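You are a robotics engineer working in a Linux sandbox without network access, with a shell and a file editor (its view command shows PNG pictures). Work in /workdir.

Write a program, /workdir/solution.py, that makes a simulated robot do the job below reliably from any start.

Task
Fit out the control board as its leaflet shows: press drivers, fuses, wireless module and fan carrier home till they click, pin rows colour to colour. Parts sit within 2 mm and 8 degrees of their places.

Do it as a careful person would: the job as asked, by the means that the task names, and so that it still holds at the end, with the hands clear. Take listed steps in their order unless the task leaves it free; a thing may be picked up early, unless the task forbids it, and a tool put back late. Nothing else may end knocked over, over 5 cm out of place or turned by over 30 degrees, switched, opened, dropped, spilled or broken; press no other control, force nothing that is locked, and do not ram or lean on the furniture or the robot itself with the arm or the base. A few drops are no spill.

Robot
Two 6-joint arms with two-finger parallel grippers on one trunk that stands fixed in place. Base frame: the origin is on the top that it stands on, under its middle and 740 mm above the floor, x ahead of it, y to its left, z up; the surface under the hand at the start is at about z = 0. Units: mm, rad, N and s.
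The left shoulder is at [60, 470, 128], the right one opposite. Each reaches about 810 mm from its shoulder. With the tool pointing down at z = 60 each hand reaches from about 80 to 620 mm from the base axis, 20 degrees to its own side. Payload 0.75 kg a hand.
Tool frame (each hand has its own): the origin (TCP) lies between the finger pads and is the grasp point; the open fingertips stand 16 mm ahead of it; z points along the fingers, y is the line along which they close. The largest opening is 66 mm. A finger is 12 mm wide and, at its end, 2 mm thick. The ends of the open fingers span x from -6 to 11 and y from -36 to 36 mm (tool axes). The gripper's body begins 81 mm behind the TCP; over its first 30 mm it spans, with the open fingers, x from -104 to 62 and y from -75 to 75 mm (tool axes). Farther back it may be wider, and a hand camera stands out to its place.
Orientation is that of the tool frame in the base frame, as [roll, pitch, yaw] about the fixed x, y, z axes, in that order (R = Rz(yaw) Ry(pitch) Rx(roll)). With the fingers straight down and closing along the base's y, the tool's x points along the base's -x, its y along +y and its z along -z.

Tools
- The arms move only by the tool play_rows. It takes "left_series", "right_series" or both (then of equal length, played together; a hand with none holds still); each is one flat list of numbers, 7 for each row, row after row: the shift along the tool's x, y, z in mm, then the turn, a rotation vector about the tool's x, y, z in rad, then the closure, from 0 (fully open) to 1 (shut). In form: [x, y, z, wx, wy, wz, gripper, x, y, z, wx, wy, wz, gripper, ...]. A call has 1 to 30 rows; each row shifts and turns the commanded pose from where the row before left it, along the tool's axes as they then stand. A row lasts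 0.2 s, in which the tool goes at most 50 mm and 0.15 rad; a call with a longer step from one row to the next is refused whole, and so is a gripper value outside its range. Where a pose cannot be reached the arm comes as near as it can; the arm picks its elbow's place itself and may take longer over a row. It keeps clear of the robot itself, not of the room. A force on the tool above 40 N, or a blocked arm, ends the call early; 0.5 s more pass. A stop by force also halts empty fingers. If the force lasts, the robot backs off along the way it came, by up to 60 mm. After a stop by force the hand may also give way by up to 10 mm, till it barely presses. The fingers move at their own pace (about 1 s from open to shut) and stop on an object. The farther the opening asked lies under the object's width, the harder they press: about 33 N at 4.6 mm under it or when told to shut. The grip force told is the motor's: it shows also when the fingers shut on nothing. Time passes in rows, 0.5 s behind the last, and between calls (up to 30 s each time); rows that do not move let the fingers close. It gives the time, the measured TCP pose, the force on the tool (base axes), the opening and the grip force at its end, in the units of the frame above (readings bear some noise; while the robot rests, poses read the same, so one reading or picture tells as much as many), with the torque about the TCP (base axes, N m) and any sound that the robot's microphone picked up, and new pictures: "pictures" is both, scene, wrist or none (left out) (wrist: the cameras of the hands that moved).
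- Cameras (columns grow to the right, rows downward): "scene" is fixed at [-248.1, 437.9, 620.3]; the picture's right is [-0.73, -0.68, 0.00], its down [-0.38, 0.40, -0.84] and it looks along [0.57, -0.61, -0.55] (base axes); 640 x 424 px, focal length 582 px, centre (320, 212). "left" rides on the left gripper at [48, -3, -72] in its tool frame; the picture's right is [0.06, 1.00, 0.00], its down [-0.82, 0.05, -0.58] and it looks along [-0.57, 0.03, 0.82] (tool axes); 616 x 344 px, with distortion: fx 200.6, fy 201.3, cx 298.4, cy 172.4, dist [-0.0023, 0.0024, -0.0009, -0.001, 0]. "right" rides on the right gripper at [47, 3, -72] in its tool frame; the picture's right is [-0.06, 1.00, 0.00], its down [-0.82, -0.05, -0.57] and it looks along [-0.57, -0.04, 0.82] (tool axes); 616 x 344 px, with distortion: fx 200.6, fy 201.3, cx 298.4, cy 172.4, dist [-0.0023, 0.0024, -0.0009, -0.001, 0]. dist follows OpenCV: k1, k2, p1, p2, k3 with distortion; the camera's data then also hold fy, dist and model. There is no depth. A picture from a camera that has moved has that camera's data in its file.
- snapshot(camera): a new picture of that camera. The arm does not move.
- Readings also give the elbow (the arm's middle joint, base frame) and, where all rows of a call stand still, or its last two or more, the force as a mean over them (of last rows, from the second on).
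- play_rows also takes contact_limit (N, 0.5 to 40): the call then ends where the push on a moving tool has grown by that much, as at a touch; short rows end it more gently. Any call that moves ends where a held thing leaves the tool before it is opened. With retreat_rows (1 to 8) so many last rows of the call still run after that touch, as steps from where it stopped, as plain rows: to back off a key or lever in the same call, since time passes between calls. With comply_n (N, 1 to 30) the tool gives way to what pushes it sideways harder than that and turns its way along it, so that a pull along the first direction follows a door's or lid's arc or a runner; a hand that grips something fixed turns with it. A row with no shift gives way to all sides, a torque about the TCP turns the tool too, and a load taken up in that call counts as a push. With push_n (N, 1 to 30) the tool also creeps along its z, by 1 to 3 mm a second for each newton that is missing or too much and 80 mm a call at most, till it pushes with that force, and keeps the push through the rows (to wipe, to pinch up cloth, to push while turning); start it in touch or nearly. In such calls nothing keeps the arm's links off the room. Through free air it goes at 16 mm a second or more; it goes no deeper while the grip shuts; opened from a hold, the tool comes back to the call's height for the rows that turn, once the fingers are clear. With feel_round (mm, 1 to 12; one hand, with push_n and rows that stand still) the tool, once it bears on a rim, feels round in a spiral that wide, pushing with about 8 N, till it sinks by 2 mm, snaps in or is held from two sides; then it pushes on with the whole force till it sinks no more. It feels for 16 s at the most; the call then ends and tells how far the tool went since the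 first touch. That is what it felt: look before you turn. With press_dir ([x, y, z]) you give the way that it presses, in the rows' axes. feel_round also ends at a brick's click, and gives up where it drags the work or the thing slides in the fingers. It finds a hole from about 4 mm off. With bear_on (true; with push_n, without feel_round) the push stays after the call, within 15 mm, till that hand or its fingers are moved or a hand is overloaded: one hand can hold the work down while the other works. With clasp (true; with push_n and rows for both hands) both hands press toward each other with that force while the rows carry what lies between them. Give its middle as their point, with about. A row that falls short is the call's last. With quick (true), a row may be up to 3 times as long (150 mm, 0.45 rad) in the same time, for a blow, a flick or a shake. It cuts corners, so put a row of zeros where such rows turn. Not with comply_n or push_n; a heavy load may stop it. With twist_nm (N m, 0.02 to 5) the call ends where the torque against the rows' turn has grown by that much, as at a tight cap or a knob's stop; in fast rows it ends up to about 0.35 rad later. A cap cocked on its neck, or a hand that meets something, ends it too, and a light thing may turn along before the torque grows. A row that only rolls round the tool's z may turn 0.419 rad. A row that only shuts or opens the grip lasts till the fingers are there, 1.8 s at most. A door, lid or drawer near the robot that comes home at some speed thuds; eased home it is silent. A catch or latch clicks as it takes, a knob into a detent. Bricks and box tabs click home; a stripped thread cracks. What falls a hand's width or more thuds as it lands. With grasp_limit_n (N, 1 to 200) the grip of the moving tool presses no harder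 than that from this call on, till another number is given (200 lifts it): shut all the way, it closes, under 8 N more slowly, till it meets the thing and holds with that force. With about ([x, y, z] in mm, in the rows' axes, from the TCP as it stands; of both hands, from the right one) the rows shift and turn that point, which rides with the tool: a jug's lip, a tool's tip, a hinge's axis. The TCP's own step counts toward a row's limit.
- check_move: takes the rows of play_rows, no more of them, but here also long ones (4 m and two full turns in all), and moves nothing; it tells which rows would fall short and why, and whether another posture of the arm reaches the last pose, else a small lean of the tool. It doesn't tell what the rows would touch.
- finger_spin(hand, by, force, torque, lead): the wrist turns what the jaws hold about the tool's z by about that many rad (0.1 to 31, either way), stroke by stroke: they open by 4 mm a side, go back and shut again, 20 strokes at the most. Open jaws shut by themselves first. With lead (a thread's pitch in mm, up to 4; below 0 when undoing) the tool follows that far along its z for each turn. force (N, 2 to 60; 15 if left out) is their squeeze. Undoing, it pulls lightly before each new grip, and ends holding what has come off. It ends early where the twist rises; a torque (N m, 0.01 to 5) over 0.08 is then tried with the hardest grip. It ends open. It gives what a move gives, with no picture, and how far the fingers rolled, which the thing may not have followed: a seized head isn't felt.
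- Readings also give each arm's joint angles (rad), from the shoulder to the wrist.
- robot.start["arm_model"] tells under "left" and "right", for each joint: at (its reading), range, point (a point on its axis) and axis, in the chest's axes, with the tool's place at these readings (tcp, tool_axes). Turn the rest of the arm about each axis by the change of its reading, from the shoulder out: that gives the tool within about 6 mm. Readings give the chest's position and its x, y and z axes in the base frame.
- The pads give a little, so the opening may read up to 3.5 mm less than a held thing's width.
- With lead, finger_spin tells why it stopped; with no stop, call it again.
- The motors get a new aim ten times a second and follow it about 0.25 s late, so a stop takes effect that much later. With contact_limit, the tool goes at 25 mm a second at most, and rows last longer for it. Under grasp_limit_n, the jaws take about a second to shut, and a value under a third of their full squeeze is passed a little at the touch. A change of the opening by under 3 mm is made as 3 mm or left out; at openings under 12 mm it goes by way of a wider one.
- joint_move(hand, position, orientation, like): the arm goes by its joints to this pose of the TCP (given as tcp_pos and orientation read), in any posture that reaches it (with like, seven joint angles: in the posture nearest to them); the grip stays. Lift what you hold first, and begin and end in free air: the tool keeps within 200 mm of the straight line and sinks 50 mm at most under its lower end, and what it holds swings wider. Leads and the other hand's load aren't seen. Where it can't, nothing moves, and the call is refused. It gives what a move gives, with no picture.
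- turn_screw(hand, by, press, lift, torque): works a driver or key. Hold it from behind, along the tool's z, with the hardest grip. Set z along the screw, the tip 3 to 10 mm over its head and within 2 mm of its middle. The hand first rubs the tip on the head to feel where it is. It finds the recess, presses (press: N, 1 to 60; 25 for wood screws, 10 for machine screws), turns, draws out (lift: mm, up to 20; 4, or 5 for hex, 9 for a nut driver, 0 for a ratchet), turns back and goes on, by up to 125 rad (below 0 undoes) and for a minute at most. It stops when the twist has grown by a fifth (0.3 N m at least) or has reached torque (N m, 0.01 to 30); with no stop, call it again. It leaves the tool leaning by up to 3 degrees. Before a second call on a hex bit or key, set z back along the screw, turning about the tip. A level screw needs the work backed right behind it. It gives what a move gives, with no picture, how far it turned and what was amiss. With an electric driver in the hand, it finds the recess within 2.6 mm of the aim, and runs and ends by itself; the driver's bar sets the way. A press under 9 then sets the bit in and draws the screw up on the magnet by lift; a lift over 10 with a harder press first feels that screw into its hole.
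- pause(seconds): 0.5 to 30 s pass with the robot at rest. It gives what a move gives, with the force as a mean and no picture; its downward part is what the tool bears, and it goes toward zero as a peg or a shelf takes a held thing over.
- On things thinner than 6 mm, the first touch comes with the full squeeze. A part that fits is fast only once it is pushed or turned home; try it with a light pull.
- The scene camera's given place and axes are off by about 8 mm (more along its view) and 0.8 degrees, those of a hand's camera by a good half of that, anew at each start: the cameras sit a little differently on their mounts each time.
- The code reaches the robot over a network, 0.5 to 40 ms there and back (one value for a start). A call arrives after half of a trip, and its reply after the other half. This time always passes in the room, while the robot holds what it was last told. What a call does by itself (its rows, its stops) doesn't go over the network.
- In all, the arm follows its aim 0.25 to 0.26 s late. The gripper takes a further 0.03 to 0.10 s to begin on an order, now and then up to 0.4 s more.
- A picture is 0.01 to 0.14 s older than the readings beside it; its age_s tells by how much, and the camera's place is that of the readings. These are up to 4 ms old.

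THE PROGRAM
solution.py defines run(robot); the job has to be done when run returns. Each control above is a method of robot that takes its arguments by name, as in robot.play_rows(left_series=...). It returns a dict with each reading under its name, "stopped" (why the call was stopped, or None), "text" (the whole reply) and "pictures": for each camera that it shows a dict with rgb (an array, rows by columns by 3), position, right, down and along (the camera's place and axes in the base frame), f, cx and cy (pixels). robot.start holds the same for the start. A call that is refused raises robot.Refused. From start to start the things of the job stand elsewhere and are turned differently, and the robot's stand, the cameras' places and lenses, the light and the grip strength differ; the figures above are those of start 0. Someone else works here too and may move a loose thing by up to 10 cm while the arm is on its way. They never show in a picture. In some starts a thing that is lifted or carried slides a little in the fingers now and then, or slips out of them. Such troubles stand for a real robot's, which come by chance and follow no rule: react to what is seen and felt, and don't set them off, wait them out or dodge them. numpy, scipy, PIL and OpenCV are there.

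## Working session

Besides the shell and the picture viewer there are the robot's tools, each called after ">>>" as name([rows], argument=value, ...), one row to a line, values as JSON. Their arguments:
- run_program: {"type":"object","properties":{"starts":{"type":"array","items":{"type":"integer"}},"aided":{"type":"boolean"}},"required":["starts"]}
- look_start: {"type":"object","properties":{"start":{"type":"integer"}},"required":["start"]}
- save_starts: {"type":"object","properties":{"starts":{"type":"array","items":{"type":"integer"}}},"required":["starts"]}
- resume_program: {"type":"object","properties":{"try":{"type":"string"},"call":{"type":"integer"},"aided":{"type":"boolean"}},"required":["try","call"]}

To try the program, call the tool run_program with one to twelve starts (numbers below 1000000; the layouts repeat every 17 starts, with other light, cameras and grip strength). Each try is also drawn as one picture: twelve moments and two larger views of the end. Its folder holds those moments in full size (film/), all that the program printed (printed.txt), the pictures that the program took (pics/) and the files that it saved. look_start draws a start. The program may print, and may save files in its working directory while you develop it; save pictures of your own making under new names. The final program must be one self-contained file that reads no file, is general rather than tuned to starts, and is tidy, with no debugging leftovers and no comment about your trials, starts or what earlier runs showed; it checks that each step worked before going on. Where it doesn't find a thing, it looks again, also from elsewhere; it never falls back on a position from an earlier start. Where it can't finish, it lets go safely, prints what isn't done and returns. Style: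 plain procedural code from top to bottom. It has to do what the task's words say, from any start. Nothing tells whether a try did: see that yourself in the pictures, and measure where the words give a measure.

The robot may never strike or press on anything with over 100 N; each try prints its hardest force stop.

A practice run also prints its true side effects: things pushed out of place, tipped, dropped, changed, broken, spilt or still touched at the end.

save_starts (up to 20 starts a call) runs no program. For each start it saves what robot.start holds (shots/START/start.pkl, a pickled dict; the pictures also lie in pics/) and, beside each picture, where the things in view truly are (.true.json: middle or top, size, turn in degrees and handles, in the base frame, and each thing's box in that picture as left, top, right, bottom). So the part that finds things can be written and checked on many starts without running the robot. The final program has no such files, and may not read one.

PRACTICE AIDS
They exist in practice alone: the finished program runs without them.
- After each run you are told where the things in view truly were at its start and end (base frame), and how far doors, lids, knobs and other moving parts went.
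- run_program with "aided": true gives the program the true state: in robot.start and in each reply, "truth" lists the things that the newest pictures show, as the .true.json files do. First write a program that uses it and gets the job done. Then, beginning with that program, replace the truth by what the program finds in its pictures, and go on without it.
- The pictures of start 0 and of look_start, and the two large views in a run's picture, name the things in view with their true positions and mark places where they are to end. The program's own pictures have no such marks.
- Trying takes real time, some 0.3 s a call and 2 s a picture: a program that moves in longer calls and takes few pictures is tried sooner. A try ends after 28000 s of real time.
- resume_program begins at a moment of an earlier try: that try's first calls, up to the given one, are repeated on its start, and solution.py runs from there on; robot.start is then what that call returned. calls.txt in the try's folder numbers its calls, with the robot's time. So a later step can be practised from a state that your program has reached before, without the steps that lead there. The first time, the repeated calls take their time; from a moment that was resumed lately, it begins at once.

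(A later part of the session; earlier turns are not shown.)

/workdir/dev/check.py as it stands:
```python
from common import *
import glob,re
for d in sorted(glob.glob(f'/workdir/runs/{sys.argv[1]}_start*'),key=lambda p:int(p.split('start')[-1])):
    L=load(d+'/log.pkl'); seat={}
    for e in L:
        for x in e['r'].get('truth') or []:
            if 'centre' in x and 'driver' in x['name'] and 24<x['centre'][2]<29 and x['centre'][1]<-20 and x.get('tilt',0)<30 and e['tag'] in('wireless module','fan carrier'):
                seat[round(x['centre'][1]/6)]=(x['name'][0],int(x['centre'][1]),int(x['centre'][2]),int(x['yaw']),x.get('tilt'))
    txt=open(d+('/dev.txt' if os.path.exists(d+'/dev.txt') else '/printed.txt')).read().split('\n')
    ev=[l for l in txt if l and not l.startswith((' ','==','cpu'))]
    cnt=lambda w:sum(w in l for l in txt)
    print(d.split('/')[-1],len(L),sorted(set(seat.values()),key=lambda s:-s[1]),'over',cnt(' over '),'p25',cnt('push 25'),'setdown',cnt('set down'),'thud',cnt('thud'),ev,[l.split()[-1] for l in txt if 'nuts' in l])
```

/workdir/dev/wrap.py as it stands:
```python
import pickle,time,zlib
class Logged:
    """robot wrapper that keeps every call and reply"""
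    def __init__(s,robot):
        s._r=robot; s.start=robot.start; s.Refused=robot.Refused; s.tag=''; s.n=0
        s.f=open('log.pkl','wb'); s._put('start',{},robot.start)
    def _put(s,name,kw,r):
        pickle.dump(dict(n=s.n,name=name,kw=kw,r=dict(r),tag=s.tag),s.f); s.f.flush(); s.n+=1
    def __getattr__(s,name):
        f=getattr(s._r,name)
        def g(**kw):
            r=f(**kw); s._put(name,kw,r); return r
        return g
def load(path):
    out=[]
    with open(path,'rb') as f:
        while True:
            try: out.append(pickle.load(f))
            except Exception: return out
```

```bash
cd /workdir/dev; python check.py 024; python t37.py 024 | cut -c1-330; sed -n '/== driver Z 0/,/== driver E 0/p' ../runs/024_start22/dev.txt | cut -c1-150
```

```text
024_start19 474 [('b', -75, 26, -91, 0), ('b', -109, 25, -90, 0), ('b', -143, 25, -90, 0), ('g', -177, 26, -90, 1)] over 10 p25 3 setdown 5 thud 0 ['wireless module: the wireless module is not where it was', 'wireless module: it sits badly in the fingers', 'wireless module: it sits badly in the fingers', 'wireless module: it sits badly in the fingers', 'wireless module: the grip missed', 'fan carrier: no way to grip the fan carrier', 'fan carrier: no way to grip the fan carrier', 'all parts are home'] ['-0.05]']
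024_start22 616 [('b', -76, 25, -90, 0), ('b', -110, 27, -89, 6), ('g', -177, 26, -92, 0)] over 17 p25 0 setdown 7 thud 0 ['fan carrier: the right hand did not get there', 'right hand: it slipped from the right hand', 'fan carrier: the grip missed', 'fan carrier: the grip missed', 'fan carrier: the grip missed', 'fan carrier: it does not go in', 'right hand: it slipped from the right hand', 'fan carrier: the grip missed', 'fan carrier: the grip missed', 'fan carrier: the grip missed', 'giving up on the fan carrier', 'not done: fan carrier'] ['0.43]']
024_start25 254 [('b', -76, 25, -90, 0), ('b', -109, 25, -90, 0), ('b', -143, 25, -89, 0), ('g', -177, 26, -90, 0)] over 8 p25 0 setdown 1 thud 0 ['all parts are home'] [']']
024_start26 267 [('b', -75, 26, -90, 0), ('b', -109, 26, -90, 0), ('b', -143, 25, -90, 0), ('g', -177, 25, -90, 0)] over 8 p25 0 setdown 1 thud 0 ['all parts are home'] [']']
024_start29 301 [('b', -125, 26, -90, 1), ('b', -160, 26, -90, 1), ('b', -194, 25, -90, 0), ('g', -227, 25, -90, 0)] over 8 p25 0 setdown 1 thud 0 ['all parts are home'] ['0.35]']
024_start32 280 [('b', -75, 26, -91, 1), ('b', -109, 26, -90, 1), ('b', -143, 26, -90, 0), ('g', -177, 26, -89, 0)] over 8 p25 0 setdown 1 thud 0 ['all parts are home'] ['-0.06]']
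024_start19 20 A fuse 0 4.85 [ 0.19 -0.64  7.39  0.14 -0.17 -0.15] ok p25 [" push 20 [': [-0.1, -3.2, -4.1]'] [-5.8 2. 10.3] 4.2", " STOPPED right stopped in row 1 (right hand): the force on the tool changed by as much as was asked; the commanded pose now lies on the row's line, as far along as the tool got 4.2 [-1.6 -2. -2.5]",
024_start22 driver E 0 11.2 [ 0.69  1.85  9.4   0.39 -0.15  0.06] FAIL  [" push 20 ['h: [-1.0, 2.4, -2.5]'] [-3. 1.2 9.3] 9.2", " STOPPED right stopped in row 1 (right hand): the force on the tool changed by as much as was asked; the commanded pose now lies on the row's line, as far along as the tool got 9.2 [-0.5 0.4 1.7]", ' n
024_start22 fan carrier 0 39.8 [-1.04 -0.81 13.32 -0.6   0.47  0.17] FAIL  [" push 20 ['h: [-0.1, 2.4, -2.2]'] [ 8.1 14.2 11.3] 39.1", " STOPPED right stopped in row 1 (right hand): the force on the tool changed by as much as was asked; the commanded pose now lies on the row's line, as far along as the tool got 39.1 [-3. -4.2 -1
024_start22 fan carrier 0 39.8 [-1.14 -0.36 14.42 -0.67  0.71  0.04] FAIL  [" push 20 ['h: [-1.9, 2.6, -2.1]'] [ 7.9 13.8 10. ] 39.1", " STOPPED right stopped in row 1 (right hand): the force on the tool changed by as much as was asked; the commanded pose now lies on the row's line, as far along as the tool got 39.1 [-2.5 -3.3 -
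024_start22 fan carrier 0 39.8 [ 0.28 -1.38 13.44 -0.75  0.43 -0.13] FAIL  [" push 20 ['ch: [1.4, 0.1, -1.1]'] [ 3.6 18.6 10.2] 39.1", " STOPPED right stopped in row 1 (right hand): the force on the tool changed by as much as was asked; the commanded pose now lies on the row's line, as far along as the tool got 39.1 [-2.3 -2.5 -
024_start22 fan carrier 0 39.8 [-0.14 -1.15 13.83 -0.65  0.58  0.69] FAIL  [' STOPPED right stopped in row 5 (right hand): it sank and bears again, or is held from two sides; the commanded pose is now the measured one 39.1 [-1.3 -2.1 -2.2]', " push 20 ['h: [-1.4, 2.2, -3.0]'] [-1.3 -2.1 -2.2] 39.1", ' now [ 0.74 -1.57 10.74 1.49
024_start22 fan carrier 4 39.8 [-0.18 -1.68 13.29 -0.54  0.14  0.05] FAIL  [" push 20 ['ch: [0.5, 3.0, -4.3]'] [-5.1 -7.3 11.6] 39.1", " STOPPED right stopped in row 1 (right hand): the force on the tool changed by as much as was asked; the commanded pose now lies on the row's line, as far along as the tool got 39.1 [-2.3 -3.1 -
024_start22 fan carrier 4 39.8 [ 0.17 -1.55 14.39 -0.86  0.41  0.16] FAIL  [" push 20 ['h: [-0.4, 1.9, -2.0]'] [ -8.1 -10.2 11.5] 39.1", " STOPPED right stopped in row 1 (right hand): the force on the tool changed by as much as was asked; the commanded pose now lies on the row's line, as far along as the tool got 39.1 [-2.4 -2.7
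024_start22 fan carrier 4 39.8 [-0.3  -1.19 13.88 -0.57  0.44 -0.  ] FAIL  [" push 20 ['h: [-0.5, 1.5, -1.6]'] [-0.8 -0.7 8.4] 39.1", " STOPPED right stopped in row 1 (right hand): the force on the tool changed by as much as was asked; the commanded pose now lies on the row's line, as far along as the tool got 39.1 [-2.1 -2.7 -0
024_start22 fan carrier 4 39.8 [-0.42 -1.02 13.48 -0.9   0.52  0.56] FAIL  [" push 20 ['ch: [1.3, 0.8, -1.4]'] [-0.5 -1.3 9.7] 39.1", " STOPPED right stopped in row 1 (right hand): the force on the tool changed by as much as was asked; the commanded pose now lies on the row's line, as far along as the tool got 39.1 [-2.2 -1.9 0.
024_start22 fan carrier 4 39.8 [ 0.07 -1.79 13.27 -0.78  0.28 -0.42] FAIL  [' STOPPED right stopped in row 5 (right hand): it sank and bears again, or is held from two sides; the commanded pose is now the measured one 39.1 [-1.4 -2.1 1.2]', " push 20 ['h: [-0.6, 1.4, -3.3]'] [-1.4 -2.1 1.2] 39.1", ' now [ 0.22 -5.04 10.26 -2.95 
('carrier', '39.8') 14 ok 5 mean [-0.29 -0.76 11.97 -0.44  0.29  0.1 ] sd [0.4  0.72 2.36 0.39 0.26 0.28] max [1.14 1.79]
('driver', '11.2') 25 ok 24 mean [ 0.19  0.28  7.16  0.15 -0.12 -0.03] sd [0.47 0.52 0.56 0.23 0.17 0.15] max [1.12 1.85]
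('fuse', '4.85') 12 ok 12 mean [-0.07 -0.12  7.33  0.02 -0.02 -0.06] sd [0.44 0.54 0.37 0.24 0.14 0.09] max [0.79 1.18]
('module', '20.2') 8 ok 6 mean [ 0.31  0.64  7.11  0.22 -0.06  0.05] sd [0.4  0.81 0.34 0.19 0.13 0.14] max [0.81 2.62]
== driver Z 0 call 103 cpu 46
   grip right pass 0 9.1 5 [-0.29  0.3  -0.91] [ 242. -217.   26.]
   relocate driver Z [-0.2 -0.1  1.  -0.  -1.3 -0.1] 0.17
   grip right pass 0 9.2 5 [-0.3   0.3  -0.91] [ 241. -216.   26.]
   relocate driver Z [ 0.1  0.1 -0.3  0.4 -0.8  1. ] 0.12
   grip right pass 0 9.2 5 [-0.32  0.28 -0.91] [ 241. -216.   26.]
   relocate driver Z [ 0.2  0.2  0.   1.6 -1.3  0.7] 0.1
   at [0.17 0.03 0.49 0.   0.01 0.  ] [-3.8 -9.  -0.5]
   gap right 20.4 23 32.5 [-3.4 -5.7  2.6]
   set down right [195.  -3.   9.] [ 0.18 -0.07 -0.98]
   relocate driver Z [ 0.2  0.4 -2.6 -0.   0.5  0.1] 0.61
   grip left pass 0 2.0 5 [ 0.  0. -1.] [199.  -5.  20.]
   relocate driver Z [-0.9  0.2  0.6 -0.   0.1  0. ] 0.56
   grip left pass 0 2.0 5 [ 0.  0. -1.] [198.  -5.  20.]
   relocate driver Z [-0.   0.1  0.9  0.   0.2  0. ] 0.48
   at [-0.01  0.07 -0.51 -0.    0.    0.  ] [ 1.1 -2.2  4.5]
   gap left 19.0 20.3 33.1 [ 1.7 -4.4  6.5]
   load left [-1.3  0.2 -0.5] [-0.1  0.8  0.3] own 864 flipped -123 gap 19.0
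   offered [-2.12  0.76 -0.73]
   gap right 9.4 11.2 33.0 [0.1 0.8 4.5]
   load right [ 0.4 -0.2  0.1] [-0.1  0.5 -0.3] own 269 flipped -130 gap 9.2
   load right [0.4 0.4 0. ] [ 0.4  1.2 -0.3] own 247 flipped -18 gap 9.2
   board [-0.29  0.18 -0.1   0.05 -0.02  0.19]
   load right [0.6 0.2 0.1] [ 0.5  2.  -0.6] own 306 flipped -15 gap 9.2
   board [-0.35 -0.06 -0.15  0.04 -0.01  0.14]
   over [ 0.04 -0.01  7.28  0.15 -0.   -0.07]
   HEARD ['heard: snap']
   STOPPED right stopped in row 5 (right hand): it sank and bears again, or is held from two sides; the commanded pose is now the measured one 9.2 [-2
   push 20 ['h: [-0.5, 0.2, -5.9]'] [-2.4 -1.   2.6] 9.2
   now [ 0.12  0.24 -0.28  0.26 -0.23 -0.12]
== driver E 0 call 147 cpu 54
```

```bash
cd /workdir/dev && cat > t41.py <<'E'
from common import *
# changes of the true poses of things matching a word
run,w,a,b=sys.argv[1],sys.argv[2],int(sys.argv[3]),int(sys.argv[4]); L=load(f'/workdir/runs/{run}/log.pkl'); last=None
for e in L[a:b]:
    s=sorted([(x['name'][0],*[int(c) for c in x['centre']],int(x['yaw']),x.get('tilt')) for x in e['r'].get('truth') or [] if w in x['name']],key=lambda s:-s[2])
    if s and s!=last: print(e['n'],e['tag'],s)
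    last=s or last
E
python t41.py 024_start22 driver 144 230 | cut -c1-170 | tail -42; sed -n '/== driver E 0/,/== 10 A/p' ../runs/024_start22/dev.txt | cut -c1-150
```

```text
144 driver Z [('g', 350, -24, 7, 121, 101), ('b', 299, -76, 25, -90, 0), ('b', 299, -110, 25, -91, 0), ('b', 300, -144, 33, -90, 1)]
145 driver Z [('g', 350, -24, 7, 121, 101), ('b', 299, -76, 25, -90, 0), ('b', 299, -110, 25, -91, 0), ('b', 299, -143, 25, -90, 1)]
146 driver Z [('g', 350, -24, 7, 121, 101), ('b', 299, -76, 25, -90, 0), ('b', 299, -110, 25, -91, 0), ('b', 299, -144, 25, -90, 0)]
159 driver E [('g', 347, -28, 7, 119, 101), ('b', 299, -76, 25, -90, 0), ('b', 299, -110, 25, -91, 0), ('b', 299, -144, 25, -90, 0)]
160 driver E [('g', 347, -26, 46, 118, 100), ('b', 299, -76, 25, -90, 0), ('b', 299, -110, 25, -91, 0), ('b', 299, -144, 25, -90, 0)]
161 driver E [('g', 187, -2, 63, 38, 65), ('b', 299, -76, 25, -90, 0), ('b', 299, -110, 25, -91, 0), ('b', 299, -144, 25, -90, 0)]
162 driver E [('g', 186, -1, 63, 38, 65), ('b', 299, -76, 25, -90, 0), ('b', 299, -110, 25, -91, 0), ('b', 299, -144, 25, -90, 0)]
163 driver E [('g', 186, -1, 64, 38, 65), ('b', 299, -76, 25, -90, 0), ('b', 299, -110, 25, -91, 0), ('b', 299, -144, 25, -90, 0)]
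165 driver E [('g', 186, -1, 64, 39, 65), ('b', 299, -76, 25, -90, 0), ('b', 299, -110, 25, -91, 0), ('b', 299, -144, 25, -90, 0)]
167 driver E [('g', 186, -1, 63, 39, 65), ('b', 299, -76, 25, -90, 0), ('b', 299, -110, 25, -91, 0), ('b', 299, -144, 25, -90, 0)]
168 driver E [('g', 186, -1, 63, 39, 64), ('b', 299, -76, 25, -90, 0), ('b', 299, -110, 25, -91, 0), ('b', 299, -144, 25, -90, 0)]
170 driver E [('g', 186, 0, 63, 39, 64), ('b', 299, -76, 25, -90, 0), ('b', 299, -110, 25, -91, 0), ('b', 299, -144, 25, -90, 0)]
171 driver E [('b', 299, -76, 25, -90, 0), ('b', 300, -110, 27, -89, 6), ('g', 298, -177, 57, -89, 2), ('b', 302, -191, 24, 91, 144)]
172 driver E [('b', 299, -76, 25, -90, 0), ('b', 300, -110, 27, -89, 6), ('g', 299, -177, 44, -89, 2), ('b', 302, -191, 24, 91, 144)]
173 driver E [('b', 299, -76, 25, -90, 0), ('b', 300, -110, 27, -89, 6), ('g', 299, -176, 39, -89, 2), ('b', 302, -191, 24, 91, 144)]
174 driver E [('b', 299, -76, 25, -90, 0), ('b', 300, -110, 27, -89, 6), ('g', 299, -177, 37, -89, 2), ('b', 302, -191, 24, 91, 144)]
175 driver E [('b', 299, -76, 25, -90, 0), ('b', 300, -110, 27, -89, 6), ('g', 299, -177, 36, -89, 2), ('b', 302, -191, 24, 91, 140)]
176 driver E [('b', 299, -76, 25, -90, 0), ('b', 300, -110, 27, -89, 6), ('g', 299, -177, 36, -89, 2), ('b', 302, -190, 25, 86, 128)]
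177 driver E [('b', 299, -76, 25, -90, 0), ('b', 300, -110, 27, -89, 6), ('g', 299, -176, 35, -89, 1), ('b', 302, -190, 26, 85, 122)]
178 driver E [('b', 299, -76, 25, -90, 0), ('b', 300, -110, 27, -89, 6), ('g', 299, -176, 35, -89, 1), ('b', 302, -190, 26, 85, 121)]
179 driver E [('b', 299, -76, 25, -90, 0), ('b', 300, -110, 27, -89, 6), ('g', 300, -176, 35, -89, 1), ('b', 302, -189, 26, 83, 116)]
181 driver E [('b', 299, -76, 25, -90, 0), ('b', 300, -110, 27, -89, 6), ('g', 299, -173, 33, -89, 0), ('b', 302, -191, 28, -89, 85)]
182 driver E [('b', 299, -76, 25, -90, 0), ('b', 300, -110, 27, -89, 6), ('g', 299, -172, 32, -89, 1), ('b', 302, -190, 29, -89, 80)]
183 driver E [('b', 299, -76, 25, -90, 0), ('b', 300, -110, 27, -89, 6), ('g', 297, -174, 58, -88, 0), ('b', 302, -194, 24, 90, 131)]
184 driver E [('g', 192, -5, 77, 67, 51), ('b', 299, -76, 25, -90, 0), ('b', 300, -110, 27, -89, 6), ('b', 302, -194, 24, 90, 131)]
185 driver E [('g', 191, -5, 64, 67, 50), ('b', 299, -76, 25, -90, 0), ('b', 300, -110, 27, -89, 6), ('b', 302, -194, 24, 90, 131)]
186 driver E [('g', 191, -6, 62, 67, 50), ('b', 299, -76, 25, -90, 0), ('b', 300, -110, 27, -89, 6), ('b', 302, -194, 24, 90, 131)]
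188 driver E [('g', 191, -7, 61, 67, 50), ('b', 299, -76, 25, -90, 0), ('b', 300, -110, 27, -89, 6), ('b', 302, -194, 24, 90, 131)]
189 driver E [('b', 299, -76, 25, -90, 0), ('b', 300, -110, 27, -89, 6), ('g', 298, -178, 76, -90, 0), ('b', 302, -194, 24, 90, 131)]
190 driver E [('b', 299, -76, 25, -90, 0), ('b', 300, -110, 27, -89, 6), ('g', 298, -178, 63, -90, 0), ('b', 302, -194, 24, 90, 131)]
191 driver E [('b', 299, -76, 25, -90, 0), ('b', 300, -110, 27, -89, 6), ('g', 300, -176, 46, -90, 0), ('b', 302, -194, 24, 90, 131)]
192 driver E [('b', 299, -76, 25, -90, 0), ('b', 300, -110, 27, -89, 6), ('g', 300, -177, 40, -90, 0), ('b', 302, -194, 24, 90, 131)]
193 driver E [('b', 299, -76, 25, -90, 0), ('b', 300, -110, 27, -89, 6), ('g', 300, -177, 38, -90, 0), ('b', 302, -194, 24, 90, 131)]
194 driver E [('b', 299, -76, 25, -90, 0), ('b', 300, -110, 27, -89, 6), ('g', 300, -177, 37, -90, 0), ('b', 301, -194, 24, 90, 126)]
195 driver E [('b', 299, -76, 25, -90, 0), ('b', 300, -110, 27, -89, 6), ('g', 299, -177, 35, -90, 0), ('b', 301, -193, 26, 90, 108)]
196 driver E [('b', 299, -76, 25, -90, 0), ('b', 300, -110, 27, -89, 6), ('g', 299, -177, 34, -90, 0), ('b', 301, -193, 26, 90, 106)]
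197 driver E [('b', 299, -76, 25, -90, 0), ('b', 300, -110, 27, -89, 6), ('g', 299, -177, 34, -90, 0), ('b', 301, -193, 26, 90, 105)]
198 driver E [('b', 299, -76, 25, -90, 0), ('b', 300, -110, 27, -89, 6), ('g', 300, -176, 34, -90, 0), ('b', 301, -192, 27, 90, 96)]
199 driver E [('b', 299, -76, 25, -90, 0), ('b', 300, -110, 27, -89, 6), ('g', 300, -176, 33, -90, 0), ('b', 301, -193, 27, 120, 90)]
200 driver E [('b', 299, -76, 25, -90, 0), ('b', 300, -110, 27, -89, 6), ('g', 299, -177, 26, -92, 1), ('b', 307, -208, 23, 81, 101)]
201 driver E [('b', 299, -76, 25, -90, 0), ('b', 300, -110, 27, -89, 6), ('g', 299, -177, 26, -92, 0), ('b', 307, -208, 23, 81, 101)]
== driver E 0 call 147 cpu 54
   grip left pass 0 2.4 5 [ 0.  0. -1.] [355. -28.  20.]
   relocate driver E [ 0.6  0.1 -0.2  0.2 -0.7  0.1] 0.58
   grip left pass 0 2.5 5 [ 0.  0. -1.] [355. -28.  20.]
   relocate driver E [-0.2 -0.1  0.2 -0.   0.3  0. ] 0.6
   grip left pass 0 2.5 5 [ 0.  0. -1.] [355. -28.  20.]
   relocate driver E [-0.   0.   0.2  0.  -0.2 -0. ] 0.6
   at [ 2.34 -0.05 -1.04 -0.   -0.    0.  ] [ 0.   0.9 18.7]
   gap left 19.2 20.3 33.0 [ 2.  -8.7 17.3]
   load left [-2.1  0.8 -0.9] [-1.8  0.6  3.1] own 927 flipped -135 gap 19.2
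   offered [-1.21  0.27 -0.37]
   gap right 9.2 11.2 33.0 [-1.6 -5.3  2.9]
   load right [ 0.2 -0.1  0.7] [-0.7  0.5  1.2] own 286 flipped -133 gap 9.2
   HEARD ['heard: pop']
   load right [-0.2 -0.3  0.6] [ 0.6  0.7 -0.8] own 222 flipped -27 gap 9.2
   board [-0.35 -0.18 -0.19  0.02  0.    0.06]
   load right [-0.  -0.2  0.5] [ 0.8 -0.1 -1.3] own 353 flipped -14 gap 9.2
   board [-0.42 -0.09 -0.08  0.03 -0.01  0.1 ]
   over [ 0.69  1.85  9.4   0.39 -0.15  0.06]
   push 20 ['h: [-1.0, 2.4, -2.5]'] [-3.   1.2  9.3] 9.2
   STOPPED right stopped in row 1 (right hand): the force on the tool changed by as much as was asked; the commanded pose now lies on the row's line, 
   eased [-0.5  0.4  1.7]
   now [-0.58  5.49  6.22  0.22  0.53  0.29]
   load right [-0.3  0.1  0.2] [ 0.6  1.1 -1.2] own 364 flipped -125 gap 9.2
   board [-0.34 -0.09 -0.07  0.02  0.    0.05]
   board [-0.45  0.03 -0.18  0.02 -0.01  0.07]
   over [ 0.63  1.51  6.51  0.46 -0.2  -0.19]
   HEARD ['heard: snap']
   STOPPED right stopped in row 5 (right hand): it sank and bears again, or is held from two sides; the commanded pose is now the measured one 9.2 [-0
   push 20 ['h: [-0.7, 0.0, -7.2]'] [-0.3 -0.3  1.9] 9.2
   now [ 0.09 -0.19 -0.84 -0.47 -0.18 -1.58]
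== 10 A fuse 0 call 202 cpu 61
```

```bash
cd /workdir; ls; wc -l src/*.py; cat src/a_base.py
```

```text
__pycache__
crop.py
dev
dev_solution.py
fin.sh
final.py
final_019.py
final_022.py
lsheet.py
mk.sh
pics
runs
sheet.py
shots
sol.py
solution.py
src
src_018
src_019
start0
v
  364 src/a_base.py
  102 src/b_models.py
  224 src/c_see.py
  251 src/d_fit.py
  229 src/e_find.py
  133 src/f_plan.py
  107 src/g_survey.py
  469 src/h_work.py
 1879 total
"""Fit out the control board: four motor drivers, two fuses, wireless module, fan carrier.

Both wrist cameras find the things by comparing box models with the pictures. The bolted board
and tray serve to calibrate the arms. A part that lies on its side is picked by the left hand
and passed to the right one, which takes it from its top and presses it home.
"""
import itertools

import cv2
import numpy as np
from scipy.optimize import least_squares
from scipy.spatial.transform import Rotation

cv2.setNumThreads(1)

SIDE = {'left': 1.0, 'right': -1.0}
OTHER = {'left': 'right', 'right': 'left'}
UP = np.array([0.0, 0.0, 1.0])

link = {}       # the robot and the random numbers
arms = {}       # by hand: commanded pose, readings, calibration, what it holds
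things = {}     # by name: kind and pose in the base frame


class Setback(Exception):
    """A step did not work; the part is looked for again."""


MISHAPS = (Setback, ValueError, cv2.error)      # the last two: a picture that shows too little to reckon with


# ---------------------------------------------------------------- poses

def rot(vector):
    return cv2.Rodrigues(np.asarray(vector, float))[0]


def turn(axis, degrees):
    return rot(np.radians(degrees) * np.eye(3)['xyz'.index(axis)])


def rotvec(R):
    return Rotation.from_matrix(R).as_rotvec()


def pose(R=None, p=(0, 0, 0)):
    T = np.eye(4)
    if R is not None:
        T[:3, :3] = R
    T[:3, 3] = p
    return T


def shift(x, y, z):
    return pose(None, (x, y, z))


def inv(T):
    return pose(T[:3, :3].T, -T[:3, :3].T @ T[:3, 3])


def apply(T, points):
    return np.asarray(points, float) @ T[:3, :3].T + T[:3, 3]


def nudge(T, step):
    """T moved by a shift and a rotation vector along its own axes."""
    return T @ pose(rot(step[3:]), step[:3])


def between(A, B):
    """The step that nudges A onto B."""
    D = inv(A) @ B
    return np.r_[D[:3, 3], rotvec(D[:3, :3])]


def apart(A, B):
    """Distance in mm and angle in degrees."""
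    step = between(A, B)
    return np.linalg.norm(step[:3]), np.degrees(np.linalg.norm(step[3:]))


def carry_step(T):
    """Matrix that turns a step of a frame into the step of the frame fixed to it at T."""
    R = T[:3, :3].T
    return np.block([[R, -R @ np.cross(np.eye(3), T[:3, 3])], [np.zeros((3, 3)), R]])


def unit(vector):
    return np.asarray(vector, float) / np.linalg.norm(vector)


def heading(azimuth, elevation):
    a, e = np.radians([azimuth, elevation])
    return np.array([np.cos(a) * np.cos(e), np.sin(a) * np.cos(e), np.sin(e)])


def axes(z, y):
    """Rotation with this z and, as near as may be, this y."""
    x = unit(np.cross(y, z))
    return np.array([x, np.cross(unit(z), x), unit(z)]).T


# ---------------------------------------------------------------- arms

JOINT_LOW = np.array([-2.0, -1.0, 0.38, -2.6, 0.25, -2.9])
JOINT_HIGH = np.array([2.6, 1.15, 2.75, 2.6, 2.1, 2.9])
FRICTION = np.array([3.5, 14.0, 8.0, 3.5, 3.5, 3.5]) / 1000     # rad that a joint trails its aim
QUARTER = pose(turn('y', 90))
TIP = shift(3.5, 0, 16)     # between the ends of the fingers


def forward(hand, q):
    s = -SIDE[hand]
    return (pose(rot([0, 0, s * q[0]]) @ rot([0, q[1], 0]), [60, -470 * s, 128])
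            @ pose(rot([0, q[2] - np.pi / 2, 0]) @ rot([s * q[3], 0, 0]), [59.55, 0, 300])
            @ pose(rot([0, q[4], 0]) @ rot([s * q[5], 0, 0]), [300, 0, 0])
            @ shift(199.8, 0, 0) @ QUARTER)


def backward(hand, T):
    """Joint angles, elbow up, that put the tool at T; beyond reach the arm is stretched out."""
    s = -SIDE[hand]
    wrist = T[:3, 3] - 199.8 * T[:3, 2] - [60, -470 * s, 128]
    swing, level = np.arctan2(wrist[1], wrist[0]), np.hypot(wrist[0], wrist[1])
    span, upper = np.linalg.norm(wrist), np.hypot(59.55, 300)
    rise = np.arctan2(wrist[2], level) + np.arccos(
        np.clip((upper ** 2 + span ** 2 - 300 ** 2) / (2 * upper * span), -1, 1))
    fall = np.arccos(np.clip((span ** 2 - upper ** 2 - 300 ** 2) / (2 * upper * 300), -1, 1)) - rise
    shoulder = np.pi / 2 - rise - np.arctan2(59.55, 300)
    R = (rot([0, 0, swing]) @ rot([0, fall, 0])).T @ T[:3, :3] @ QUARTER[:3, :3].T
    return np.array([s * swing, shoulder, fall - shoulder + np.pi / 2,
                     s * np.arctan2(R[1, 0], -R[2, 0]), np.arccos(np.clip(R[0, 0], -1, 1)),
                     s * np.arctan2(R[0, 1], R[0, 2])])


def tool_at(hand, q=None):
    """True pose of the tool at these readings, or at the latest ones."""
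    return forward(hand, (arms[hand]['q'] if q is None else q) + arms[hand]['offsets'])


def joints_for(hand, T):
    """The readings at which the tool truly is at T."""
    return backward(hand, T) - arms[hand]['offsets']


def joint_room(hand, T):
    """Distance in rad from the nearest joint limit; negative where T cannot be reached."""
    q = joints_for(hand, T)
    return min((q - JOINT_LOW).min(), (JOINT_HIGH - q).min())


def read_pose(reply, hand):
    return pose(Rotation.from_euler('xyz', reply[hand + '_orientation']).as_matrix(),
                reply[hand + '_tcp_pos'])


def note_readings(reply):
    for hand, arm in arms.items():
        arm['q'] = backward(hand, read_pose(reply, hand))
        arm['gap'] = reply[hand + '_finger_gap']
        arm['squeeze'] = reply[hand + '_gripper_force']
        arm['force'] = np.array(reply[hand + '_force'], float)


def play(hand, aims, pictures='none', **options):
    """Command one hand through these joint aims; returns the last reply."""
    arm = arms[hand]
    poses = [forward(hand, q) for q in aims]
    while True:
        batch, poses = poses[:30], poses[30:]
        rows = [np.r_[between(A, B), arm['grip']] for A, B in zip([arm['aim']] + batch, batch)]
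        try:
            reply = link['robot'].play_rows(**{hand + '_series': np.ravel(rows).tolist()},
                                            pictures='none' if poses else pictures, **options)
        except link['robot'].Refused as refusal:
            raise Setback(str(refusal))
        note_readings(reply)
        link['clicks'] += any(line.startswith('heard') and 'snap' in line for line in reply['text'].splitlines())
        if 'heard' in reply['text']: print('   HEARD', [l for l in reply['text'].splitlines() if 'heard' in l])  # DEBUG
        if reply['stopped']: print('   STOPPED', hand, reply['stopped'], arm['gap'], arm['force'])  # DEBUG
        arm['aim'] = read_pose(reply, hand) if reply['stopped'] or 'push_n' in options else batch[-1]
        if arm['holds'] and (arm['gap'] < 0.5 * arm['holds']['width'] or 'left the' in (reply['stopped'] or '')):
            arm['holds'] = None
            raise Setback('it slipped from the %s hand' % hand)
        if reply['stopped'] or not poses:
            return reply


def in_steps(hand, corners, pace):
    """Joint aims from the present one through these, in rows of at most pace mm."""
    aims, q = [], backward(hand, arms[hand]['aim'])
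    for goal in corners:
        count = 1
        while True:
            qs = np.linspace(q, goal, count + 1)
            poses = [forward(hand, each) for each in qs]
            worst = (np.array([apart(A, B) for A, B in zip(poses, poses[1:])]) / [pace, 8.0]).max()
            if worst <= 1:
                break
            count = max(count + 1, int(count * worst))
        aims += list(qs[1:])
        q = goal
    return aims


def lead(way):
    """How far each aim must lie ahead for the joints to go this way against their friction."""
    return FRICTION * np.clip(way / 0.002, -1, 1)


def swing(hand, stations, pace=42.0, **options):
    """Move by the joints through these readings; where they end corrects the notion of the aim."""
    arm, starts = arms[hand], [arms[hand]['q']] + stations
    aims = in_steps(hand, [b + lead(b - a) for a, b in zip(starts, stations)], pace)
    reply = play(hand, aims + aims[-1:], **options)
    if not reply['stopped']:
        miss, moved = arm['q'] - stations[-1], np.abs(starts[-1] - starts[-2]) > 2 * FRICTION
        arm['aim'] = forward(hand, backward(hand, arm['aim']) + miss - (1 - 0.5 * moved) * np.clip(miss, -0.03, 0.03))
    return reply


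def glide(hand, T, pace=15.0, **options):
    """Move the tool to T on a straight line."""
    A = tool_at(hand)
    step = between(A, T)
    count = int(np.ceil(max(np.linalg.norm(step[:3]) / 30, np.linalg.norm(step[3:]) / 0.15, 1)))
    return swing(hand, [joints_for(hand, nudge(A, step * (i + 1) / count)) for i in range(count)], pace, **options)


def amends(hand, T, joints, lever):
    """The change of these joints that brings the fingertips nearest to T, and how much that is in mm.

    Errors of angle count as they would at the end of this lever."""
    def miss(q):
        return between(tool_at(hand, q) @ TIP, T @ TIP) * [1, 1, 1, lever, lever, lever]

    q = arms[hand]['q']
    rates = np.array([miss(q) - miss(q + 1e-4 * each) for each in np.diag(joints)]).T / 1e-4
    way = np.linalg.solve(rates.T @ rates + 10 ** 2 * np.eye(6), rates.T @ miss(q))
    return way, np.linalg.norm(rates @ way)


def inch(hand, way, joints):
    """A small step; for these joints it also takes up most of the play that friction leaves."""
    q, aim = arms[hand]['q'], backward(hand, arms[hand]['aim'])
    slack = np.clip(FRICTION - (aim - q) * np.sign(way), 0, 2 * FRICTION) * joints
    play(hand, [aim + way + 0.6 * slack * np.clip(way / 0.002, -1, 1)])


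def settle(hand, T, within=0.8):
    """Glide to T and make up for what is left without the shoulder's lift, which sticks the most."""
    joints, stopped = [1, 0, 1, 1, 1, 1], glide(hand, T, 8)['stopped']
    for _ in range(4):
        way, length = amends(hand, T, joints, 30)
        if length < within or stopped or arms[hand]['force'] @ T[:3, 2] < -20:
            return
        inch(hand, 0.8 * way * min(3 / length, 1), joints)


def sink(hand, T, lever):
    """Come down to just over T in steps that never reverse shoulder and elbow; the other joints keep it in line."""
    joints = [1, 0, 0, 1, 1, 1]
    glide(hand, shift(0, 0, 6) @ T, 8)
    for _ in range(7):
        height = (tool_at(hand) @ TIP - T @ TIP)[2, 3]
        if height < 1.5:
            return
        fall = joints_for(hand, shift(0, 0, -min(1.5, height - 0.8)) @ tool_at(hand)) - arms[hand]['q']
        inch(hand, fall + 0.8 * amends(hand, shift(0, 0, height) @ T, joints, lever)[0], joints)


def stay(hand, rows=1, **options):
    return play(hand, [backward(hand, arms[hand]['aim'])] * rows, **options)


def open_to(hand, gap):
    """The fingers go to this gap during the next rows."""
    arms[hand]['grip'] = float(np.clip(1 - gap / 66.0, 0, 1))


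def set_gap(hand, gap):
    open_to(hand, gap)
    stay(hand)


# ---------------------------------------------------------------- pictures

# Sections of a finger in the tool frame: z, the span in x, the span in y beyond half the gap.
FINGER = np.array([[16, -1.6, 8.5, 0.1, 1.5], [-24, -16.0, 16.4, 4.1, 19.7],
                   [-44, -23.2, 25.0, 6.1, 29.0], [-72, -33.3, 25.0, 8.9, 32.0]])


def finger_corners(gap, sign, margin=0.0):
    """Corners of the sections of one finger, grown by margin."""
    return np.array([[[x, sign * (gap / 2 + y), z + margin]
                      for x in (x0 - margin, x1 + margin) for y in (y0 - margin, y1 + margin)]
                     for z, x0, x1, y0, y1 in FINGER])


def view_from(reply, hand):
    """A picture without distortion, with the readings that go with it."""
    picture = reply['pictures'][hand]
    K = np.array([[picture['f'], 0, picture['cx']], [0, picture.get('fy', picture['f']), picture['cy']],
                  [0, 0, 1.0]])
    maps = cv2.initUndistortRectifyMap(K, np.array(picture.get('dist', np.zeros(5)), float), None, K,
                                       picture['rgb'].shape[1::-1], cv2.CV_32FC1)
    rgb = cv2.remap(np.ascontiguousarray(picture['rgb']), *maps, cv2.INTER_CUBIC,
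                    borderMode=cv2.BORDER_REPLICATE)
    return dict(hand=hand, rgb=rgb, K=K, q={h: arms[h]['q'] for h in arms},
                gap={h: arms[h]['gap'] for h in arms})


def snap(hand):
    return view_from(link['robot'].snapshot(camera=hand), hand)


def camera_of(view):
    hand = view['hand']
    return tool_at(hand, view['q'][hand]) @ arms[hand]['mount']


def pixels(K, points):
    depth = np.maximum(points[..., 2:], 3.0)
    return points[..., :2] / depth * [K[0, 0], K[1, 1]] + K[:2, 2]


def fill_hull(mask, K, points):
    points = points[points[:, 2] > 3]
    if len(points):
        outline = cv2.convexHull(np.clip(pixels(K, points) * 8, -3e4, 3e4).astype(np.int32))
        cv2.fillConvexPoly(mask, outline, 0, shift=3)


def unhidden(view):
    """1 where the fingers of neither hand are in the way; a finger behind what it holds hides nothing."""
    mask = np.ones(view['rgb'].shape[:2], np.uint8)
    to_camera = inv(camera_of(view))
    for hand in arms:
        T = to_camera @ tool_at(hand, view['q'][hand])
        for sign in (1, -1):
            if hand == view['hand'] or not arms[hand]['holds'] or sign * inv(T)[1, 3] > -20:
                corners = apply(T, finger_corners(view['gap'][hand], sign, 0.8 if hand == view['hand'] else 1.5))
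                for near, far in zip(corners, corners[1:]):
                    fill_hull(mask, view['K'], np.linspace(near, far, 8).reshape(-1, 3))
    return mask


def looking_at(hand, target, distance, azimuth, elevation, low=0.0):
    """Tool pose whose camera sees target from that side; low turns the view past it."""
    away = heading(azimuth, elevation)
    R = turn('z', azimuth + 180) @ turn('y', elevation - 55 - low) @ np.diag([-1.0, 1.0, -1.0])
    return pose(R, np.asarray(target) + distance * away - R @ arms[hand]['mount'][:3, 3])


def begin(robot):
    link.update(robot=robot, random=np.random.default_rng(0), clicks=0, clutter=np.zeros(MAP_SHAPE, np.float32))
    things.clear()
    for hand in SIDE:
        picture, tool = robot.start['pictures'][hand], read_pose(robot.start, hand)
        R = Rotation.from_matrix(np.array([picture['right'], picture['down'], picture['along']]).T)
        mount = inv(tool) @ pose(R.as_matrix(), picture['position'])
        arms[hand] = dict(aim=tool, grip=0.0, offsets=np.zeros(6), mount=mount, holds=None)
    note_readings(robot.start)
```

```bash
cd /workdir; cat src/f_plan.py
```

```text
# ---------------------------------------------------------------- ways

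BODY = np.array([[x * scale, y * scale, z] for z, scale in ((-81, 0.5), (-81, 1), (-120, 1), (-160, 0.7), (-230, 0.5))
                 for x, y in ((62, 0), (62, 35), (40, 75), (0, 75), (-40, 75), (-70, 50), (-104, 35), (-104, 0))])
BODY = np.vstack([BODY, BODY * [1, -1, 1]])


def obstacles(skip=()):
    """Height maps of all but these things, grown for the fingers (tight, roomy) and for the hand."""
    heights = np.maximum(height_map([name for name in things if name not in skip]), link['clutter'])
    for x, y, radius in ((0, 0, 45), (60, 470, 80), (60, -470, 80)):
        cell = ((np.array([x, y]) - MAP_LOW) / CELL).astype(int)
        cv2.circle(heights, (int(cell[1]), int(cell[0])), int(radius / CELL), 400, -1)
    return [cv2.dilate(heights, disc(radius)) for radius in (2, 6, 16)]


def finger_points(gap):
    corners = np.concatenate([finger_corners(gap, sign) for sign in (1, -1)], axis=1)
    points = np.vstack([np.linspace(near, far, count) for near, far, count in zip(corners, corners[1:], (11, 4, 4))])
    return np.vstack([points, (points + np.roll(points, 2, axis=1)) / 2 * [1, 0, 1] + points * [0, 1, 0]]).reshape(-1, 3)


def headroom(poses, points, heights):
    """Least height over the map of these points at each pose."""
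    placed = points @ poses[:, :3, :3].transpose(0, 2, 1) + poses[:, None, :3, 3]
    return (placed[..., 2] - on_map(heights, placed)).min(1)


def room_for(hand, poses, maps):
    """Least height of the hand and its load over the obstacles at each pose."""
    points, load = np.vstack([BODY, finger_points(arms[hand]['gap'])]), arms[hand]['holds']
    if load:
        points = np.vstack([points, apply(load['pose'], models[load['kind']]['points'][::10])])
    return headroom(np.array(poses), points, maps[2])


def backed(T, distance):
    return T @ shift(0, 0, -distance)


def travel(hand, T, **options):
    """Go to T by the shortest way that clears everything."""
    def drawn_back(U, lift, tuck):
        return shift(*(tuck * unit([60 - U[0, 3], 470 * SIDE[hand] - U[1, 3], 0]) + lift * UP)) @ U

    maps, here, ways = obstacles(), tool_at(hand), []
    enough = min(20, room_for(hand, [here, T], maps).min() - 1)
    for lift, tuck in itertools.product((0, 40, 90, 150), (0, 70, 150)):
        level = max(here[2, 3], T[2, 3]) + lift
        via = [drawn_back(U, share * (level - U[2, 3]), share * tuck) for U, share in
               ((here, 0.3), (here, 1), (T, 1), (T, 0.3))] if lift else []
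        if all(joint_room(hand, U) > 0.02 for U in via) and (lift or not tuck):
            stations = [joints_for(hand, U) for U in via + [T]]
            qs = [q for a, b in zip([arms[hand]['q']] + stations, stations)
                  for q in np.linspace(a, b, 2 + int(np.abs(b - a).max() / 0.06))]
            room = room_for(hand, [tool_at(hand, q) for q in qs], maps).min()
            ways.append((max(enough - room, 0), lift + tuck, stations))
            if room >= enough:
                break
    lack, _, stations = min(ways, key=lambda each: each[:2])
    if lack > 20:
        raise Setback('no free way')
    reply = swing(hand, stations, **options)
    if apart(tool_at(hand), T)[0] > 8 and not reply['stopped']:
        reply = swing(hand, stations[-1:], **options)
    if apart(tool_at(hand), T)[0] > 15 or reply['stopped']:
        raise Setback('the %s hand did not get there' % hand)
    return reply


def park(hand):
    T = pose(turn('y', 180), [200, 330 * SIDE[hand], 200])
    if apart(tool_at(hand), T)[0] > 30:
        travel(hand, T)


# ---------------------------------------------------------------- grips

# Closing axis, height of the middle on the part, width, how far the fingertips' leading corners pass the middle, use:
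# 'seat' from the part's top, 'pass' from elsewhere so that the top stays free, 'move' only to move it.
DRIVER_GRIPS = [(1, 11, 11.2, 3, 'seat'), (0, 11, 14.9, 3, 'seat'), (0, 1.5, 20.3, 4.5, 'pass'),
                (1, 1.5, 15.3, 5, 'pass'), (0, 11, 14.9, 3, 'move'), (2, 5.5, 23, 3, 'move')]
FUSE_GRIPS = [(0, 7, 4.85, 3, 'seat'), (1, 6, 19, 2, 'pass'), (0, 6, 4.85, 3, 'move'), (2, 3, 18.5, 2, 'move')]
ANY_USE = ['seat', 'pass', 'move']
GRIPS = dict(blue=DRIVER_GRIPS, gold=DRIVER_GRIPS, red=FUSE_GRIPS, yellow=FUSE_GRIPS,
             module=[(1, 3, 20.2, 1.5, 'seat'), (0, 3, 25.4, 1.5, 'seat'), (0, 2, 25.4, 5, 'pass'), (1, 2, 20.2, 5, 'pass'),
                     (1, 6.5, 13.6, 1.3, 'move'), (2, 1.2, 14.4, 3, 'move')],
             carrier=[(0, 35, 39.8, 3.5, 'seat'), (1, 35, 39.8, 3.5, 'move')])


def grips_on(kind, T=None):
    """Ways to hold a part: from its top, and from above as it lies at T."""
    for rank, (axis, height, width, depth, use) in enumerate(GRIPS[kind]):
        closing = np.eye(3)[axis]
        if use == 'seat':
            ways = [(lean, rot(np.radians(lean) * closing) @ -UP) for lean in ((0,) if T is None else (0, 15, -15, 28, -28))]
        elif T is not None and abs(T[2, axis]) < 0.6:
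            down = unit(T[2, axis] * closing - T[2, :3])
            ways = [(lean, rot(np.radians(lean) * closing) @ down) for lean in (0, 12, -12, 25, -25, 38, -38)]
        else:
            continue
        for (lean, way), flip, less in itertools.product(ways, (1, -1), (0,) if T is None else (0, 0.35, 0.7)):
            if T is None or T[2, :3] @ way < -0.7:
                reach = depth * (1 - less) - 5 * np.tan(np.radians(abs(lean)))
                tool = pose(axes(way, flip * closing), height * UP + reach * way) @ inv(TIP)
                yield dict(tool=tool, axis=axis, width=width, middle=height * UP,
                           use='move' if use == 'pass' and way[2] < -0.3 else use,
                           cost=rank + abs(lean) / 8 + 3 * less * depth)


def grip_cost(hand, grip, T, maps, spare):
    """How awkward it is to come down into this grip, opened by spare on each side; inf if it cannot be done."""
    tool = T @ grip['tool']
    poses = np.array([backed(tool, distance) for distance in (0, 8, 20, 45)])
    reach = min(joint_room(hand, U) for U in poses[[0, -1]])
    fingers = np.vstack([finger_points(grip['width'] + 2 * spare), finger_points(grip['width'])[:8]])
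    body = headroom(poses, BODY, maps[2]).min()
    if reach < 0.03 or body < -6 or headroom(poses, fingers, maps[0]).min() < 0.2:
        return np.inf
    return (grip['cost'] + 4 * (headroom(poses[:1], fingers, maps[1])[0] < 0.2) + max(15 - body, 0) / 3
            + 20 * max(0.2 - reach, 0) + 2 * (5 - spare))


def meetings(left, right, place):
    """Poses of a part at place in which the two hands can hold it by these grips, with their costs."""
    span = unit(left[:3, 2] - right[:3, 2])
    down = left[:3, 2] + right[:3, 2]
    own = axes(down if np.linalg.norm(down) > 0.5 else -left[:3, 0] - right[:3, 0], span)
    for azimuth, lean, roll in itertools.product((0, 25, -25, 50, -50), (0, -25, 25), (0, 15, -15)):
        T = pose(turn('z', azimuth) @ turn('y', lean) @ turn('x', roll) @ axes(-UP, [0, -1, 0]) @ own.T, place)
        reach = min(joint_room('left', T @ left), joint_room('right', T @ right), joint_room('right', T @ backed(right, 45)))
        if reach > 0.1:
            yield 10 * max(0.5 - reach, 0) + (abs(azimuth) + abs(lean) + abs(roll)) / 40, T
```

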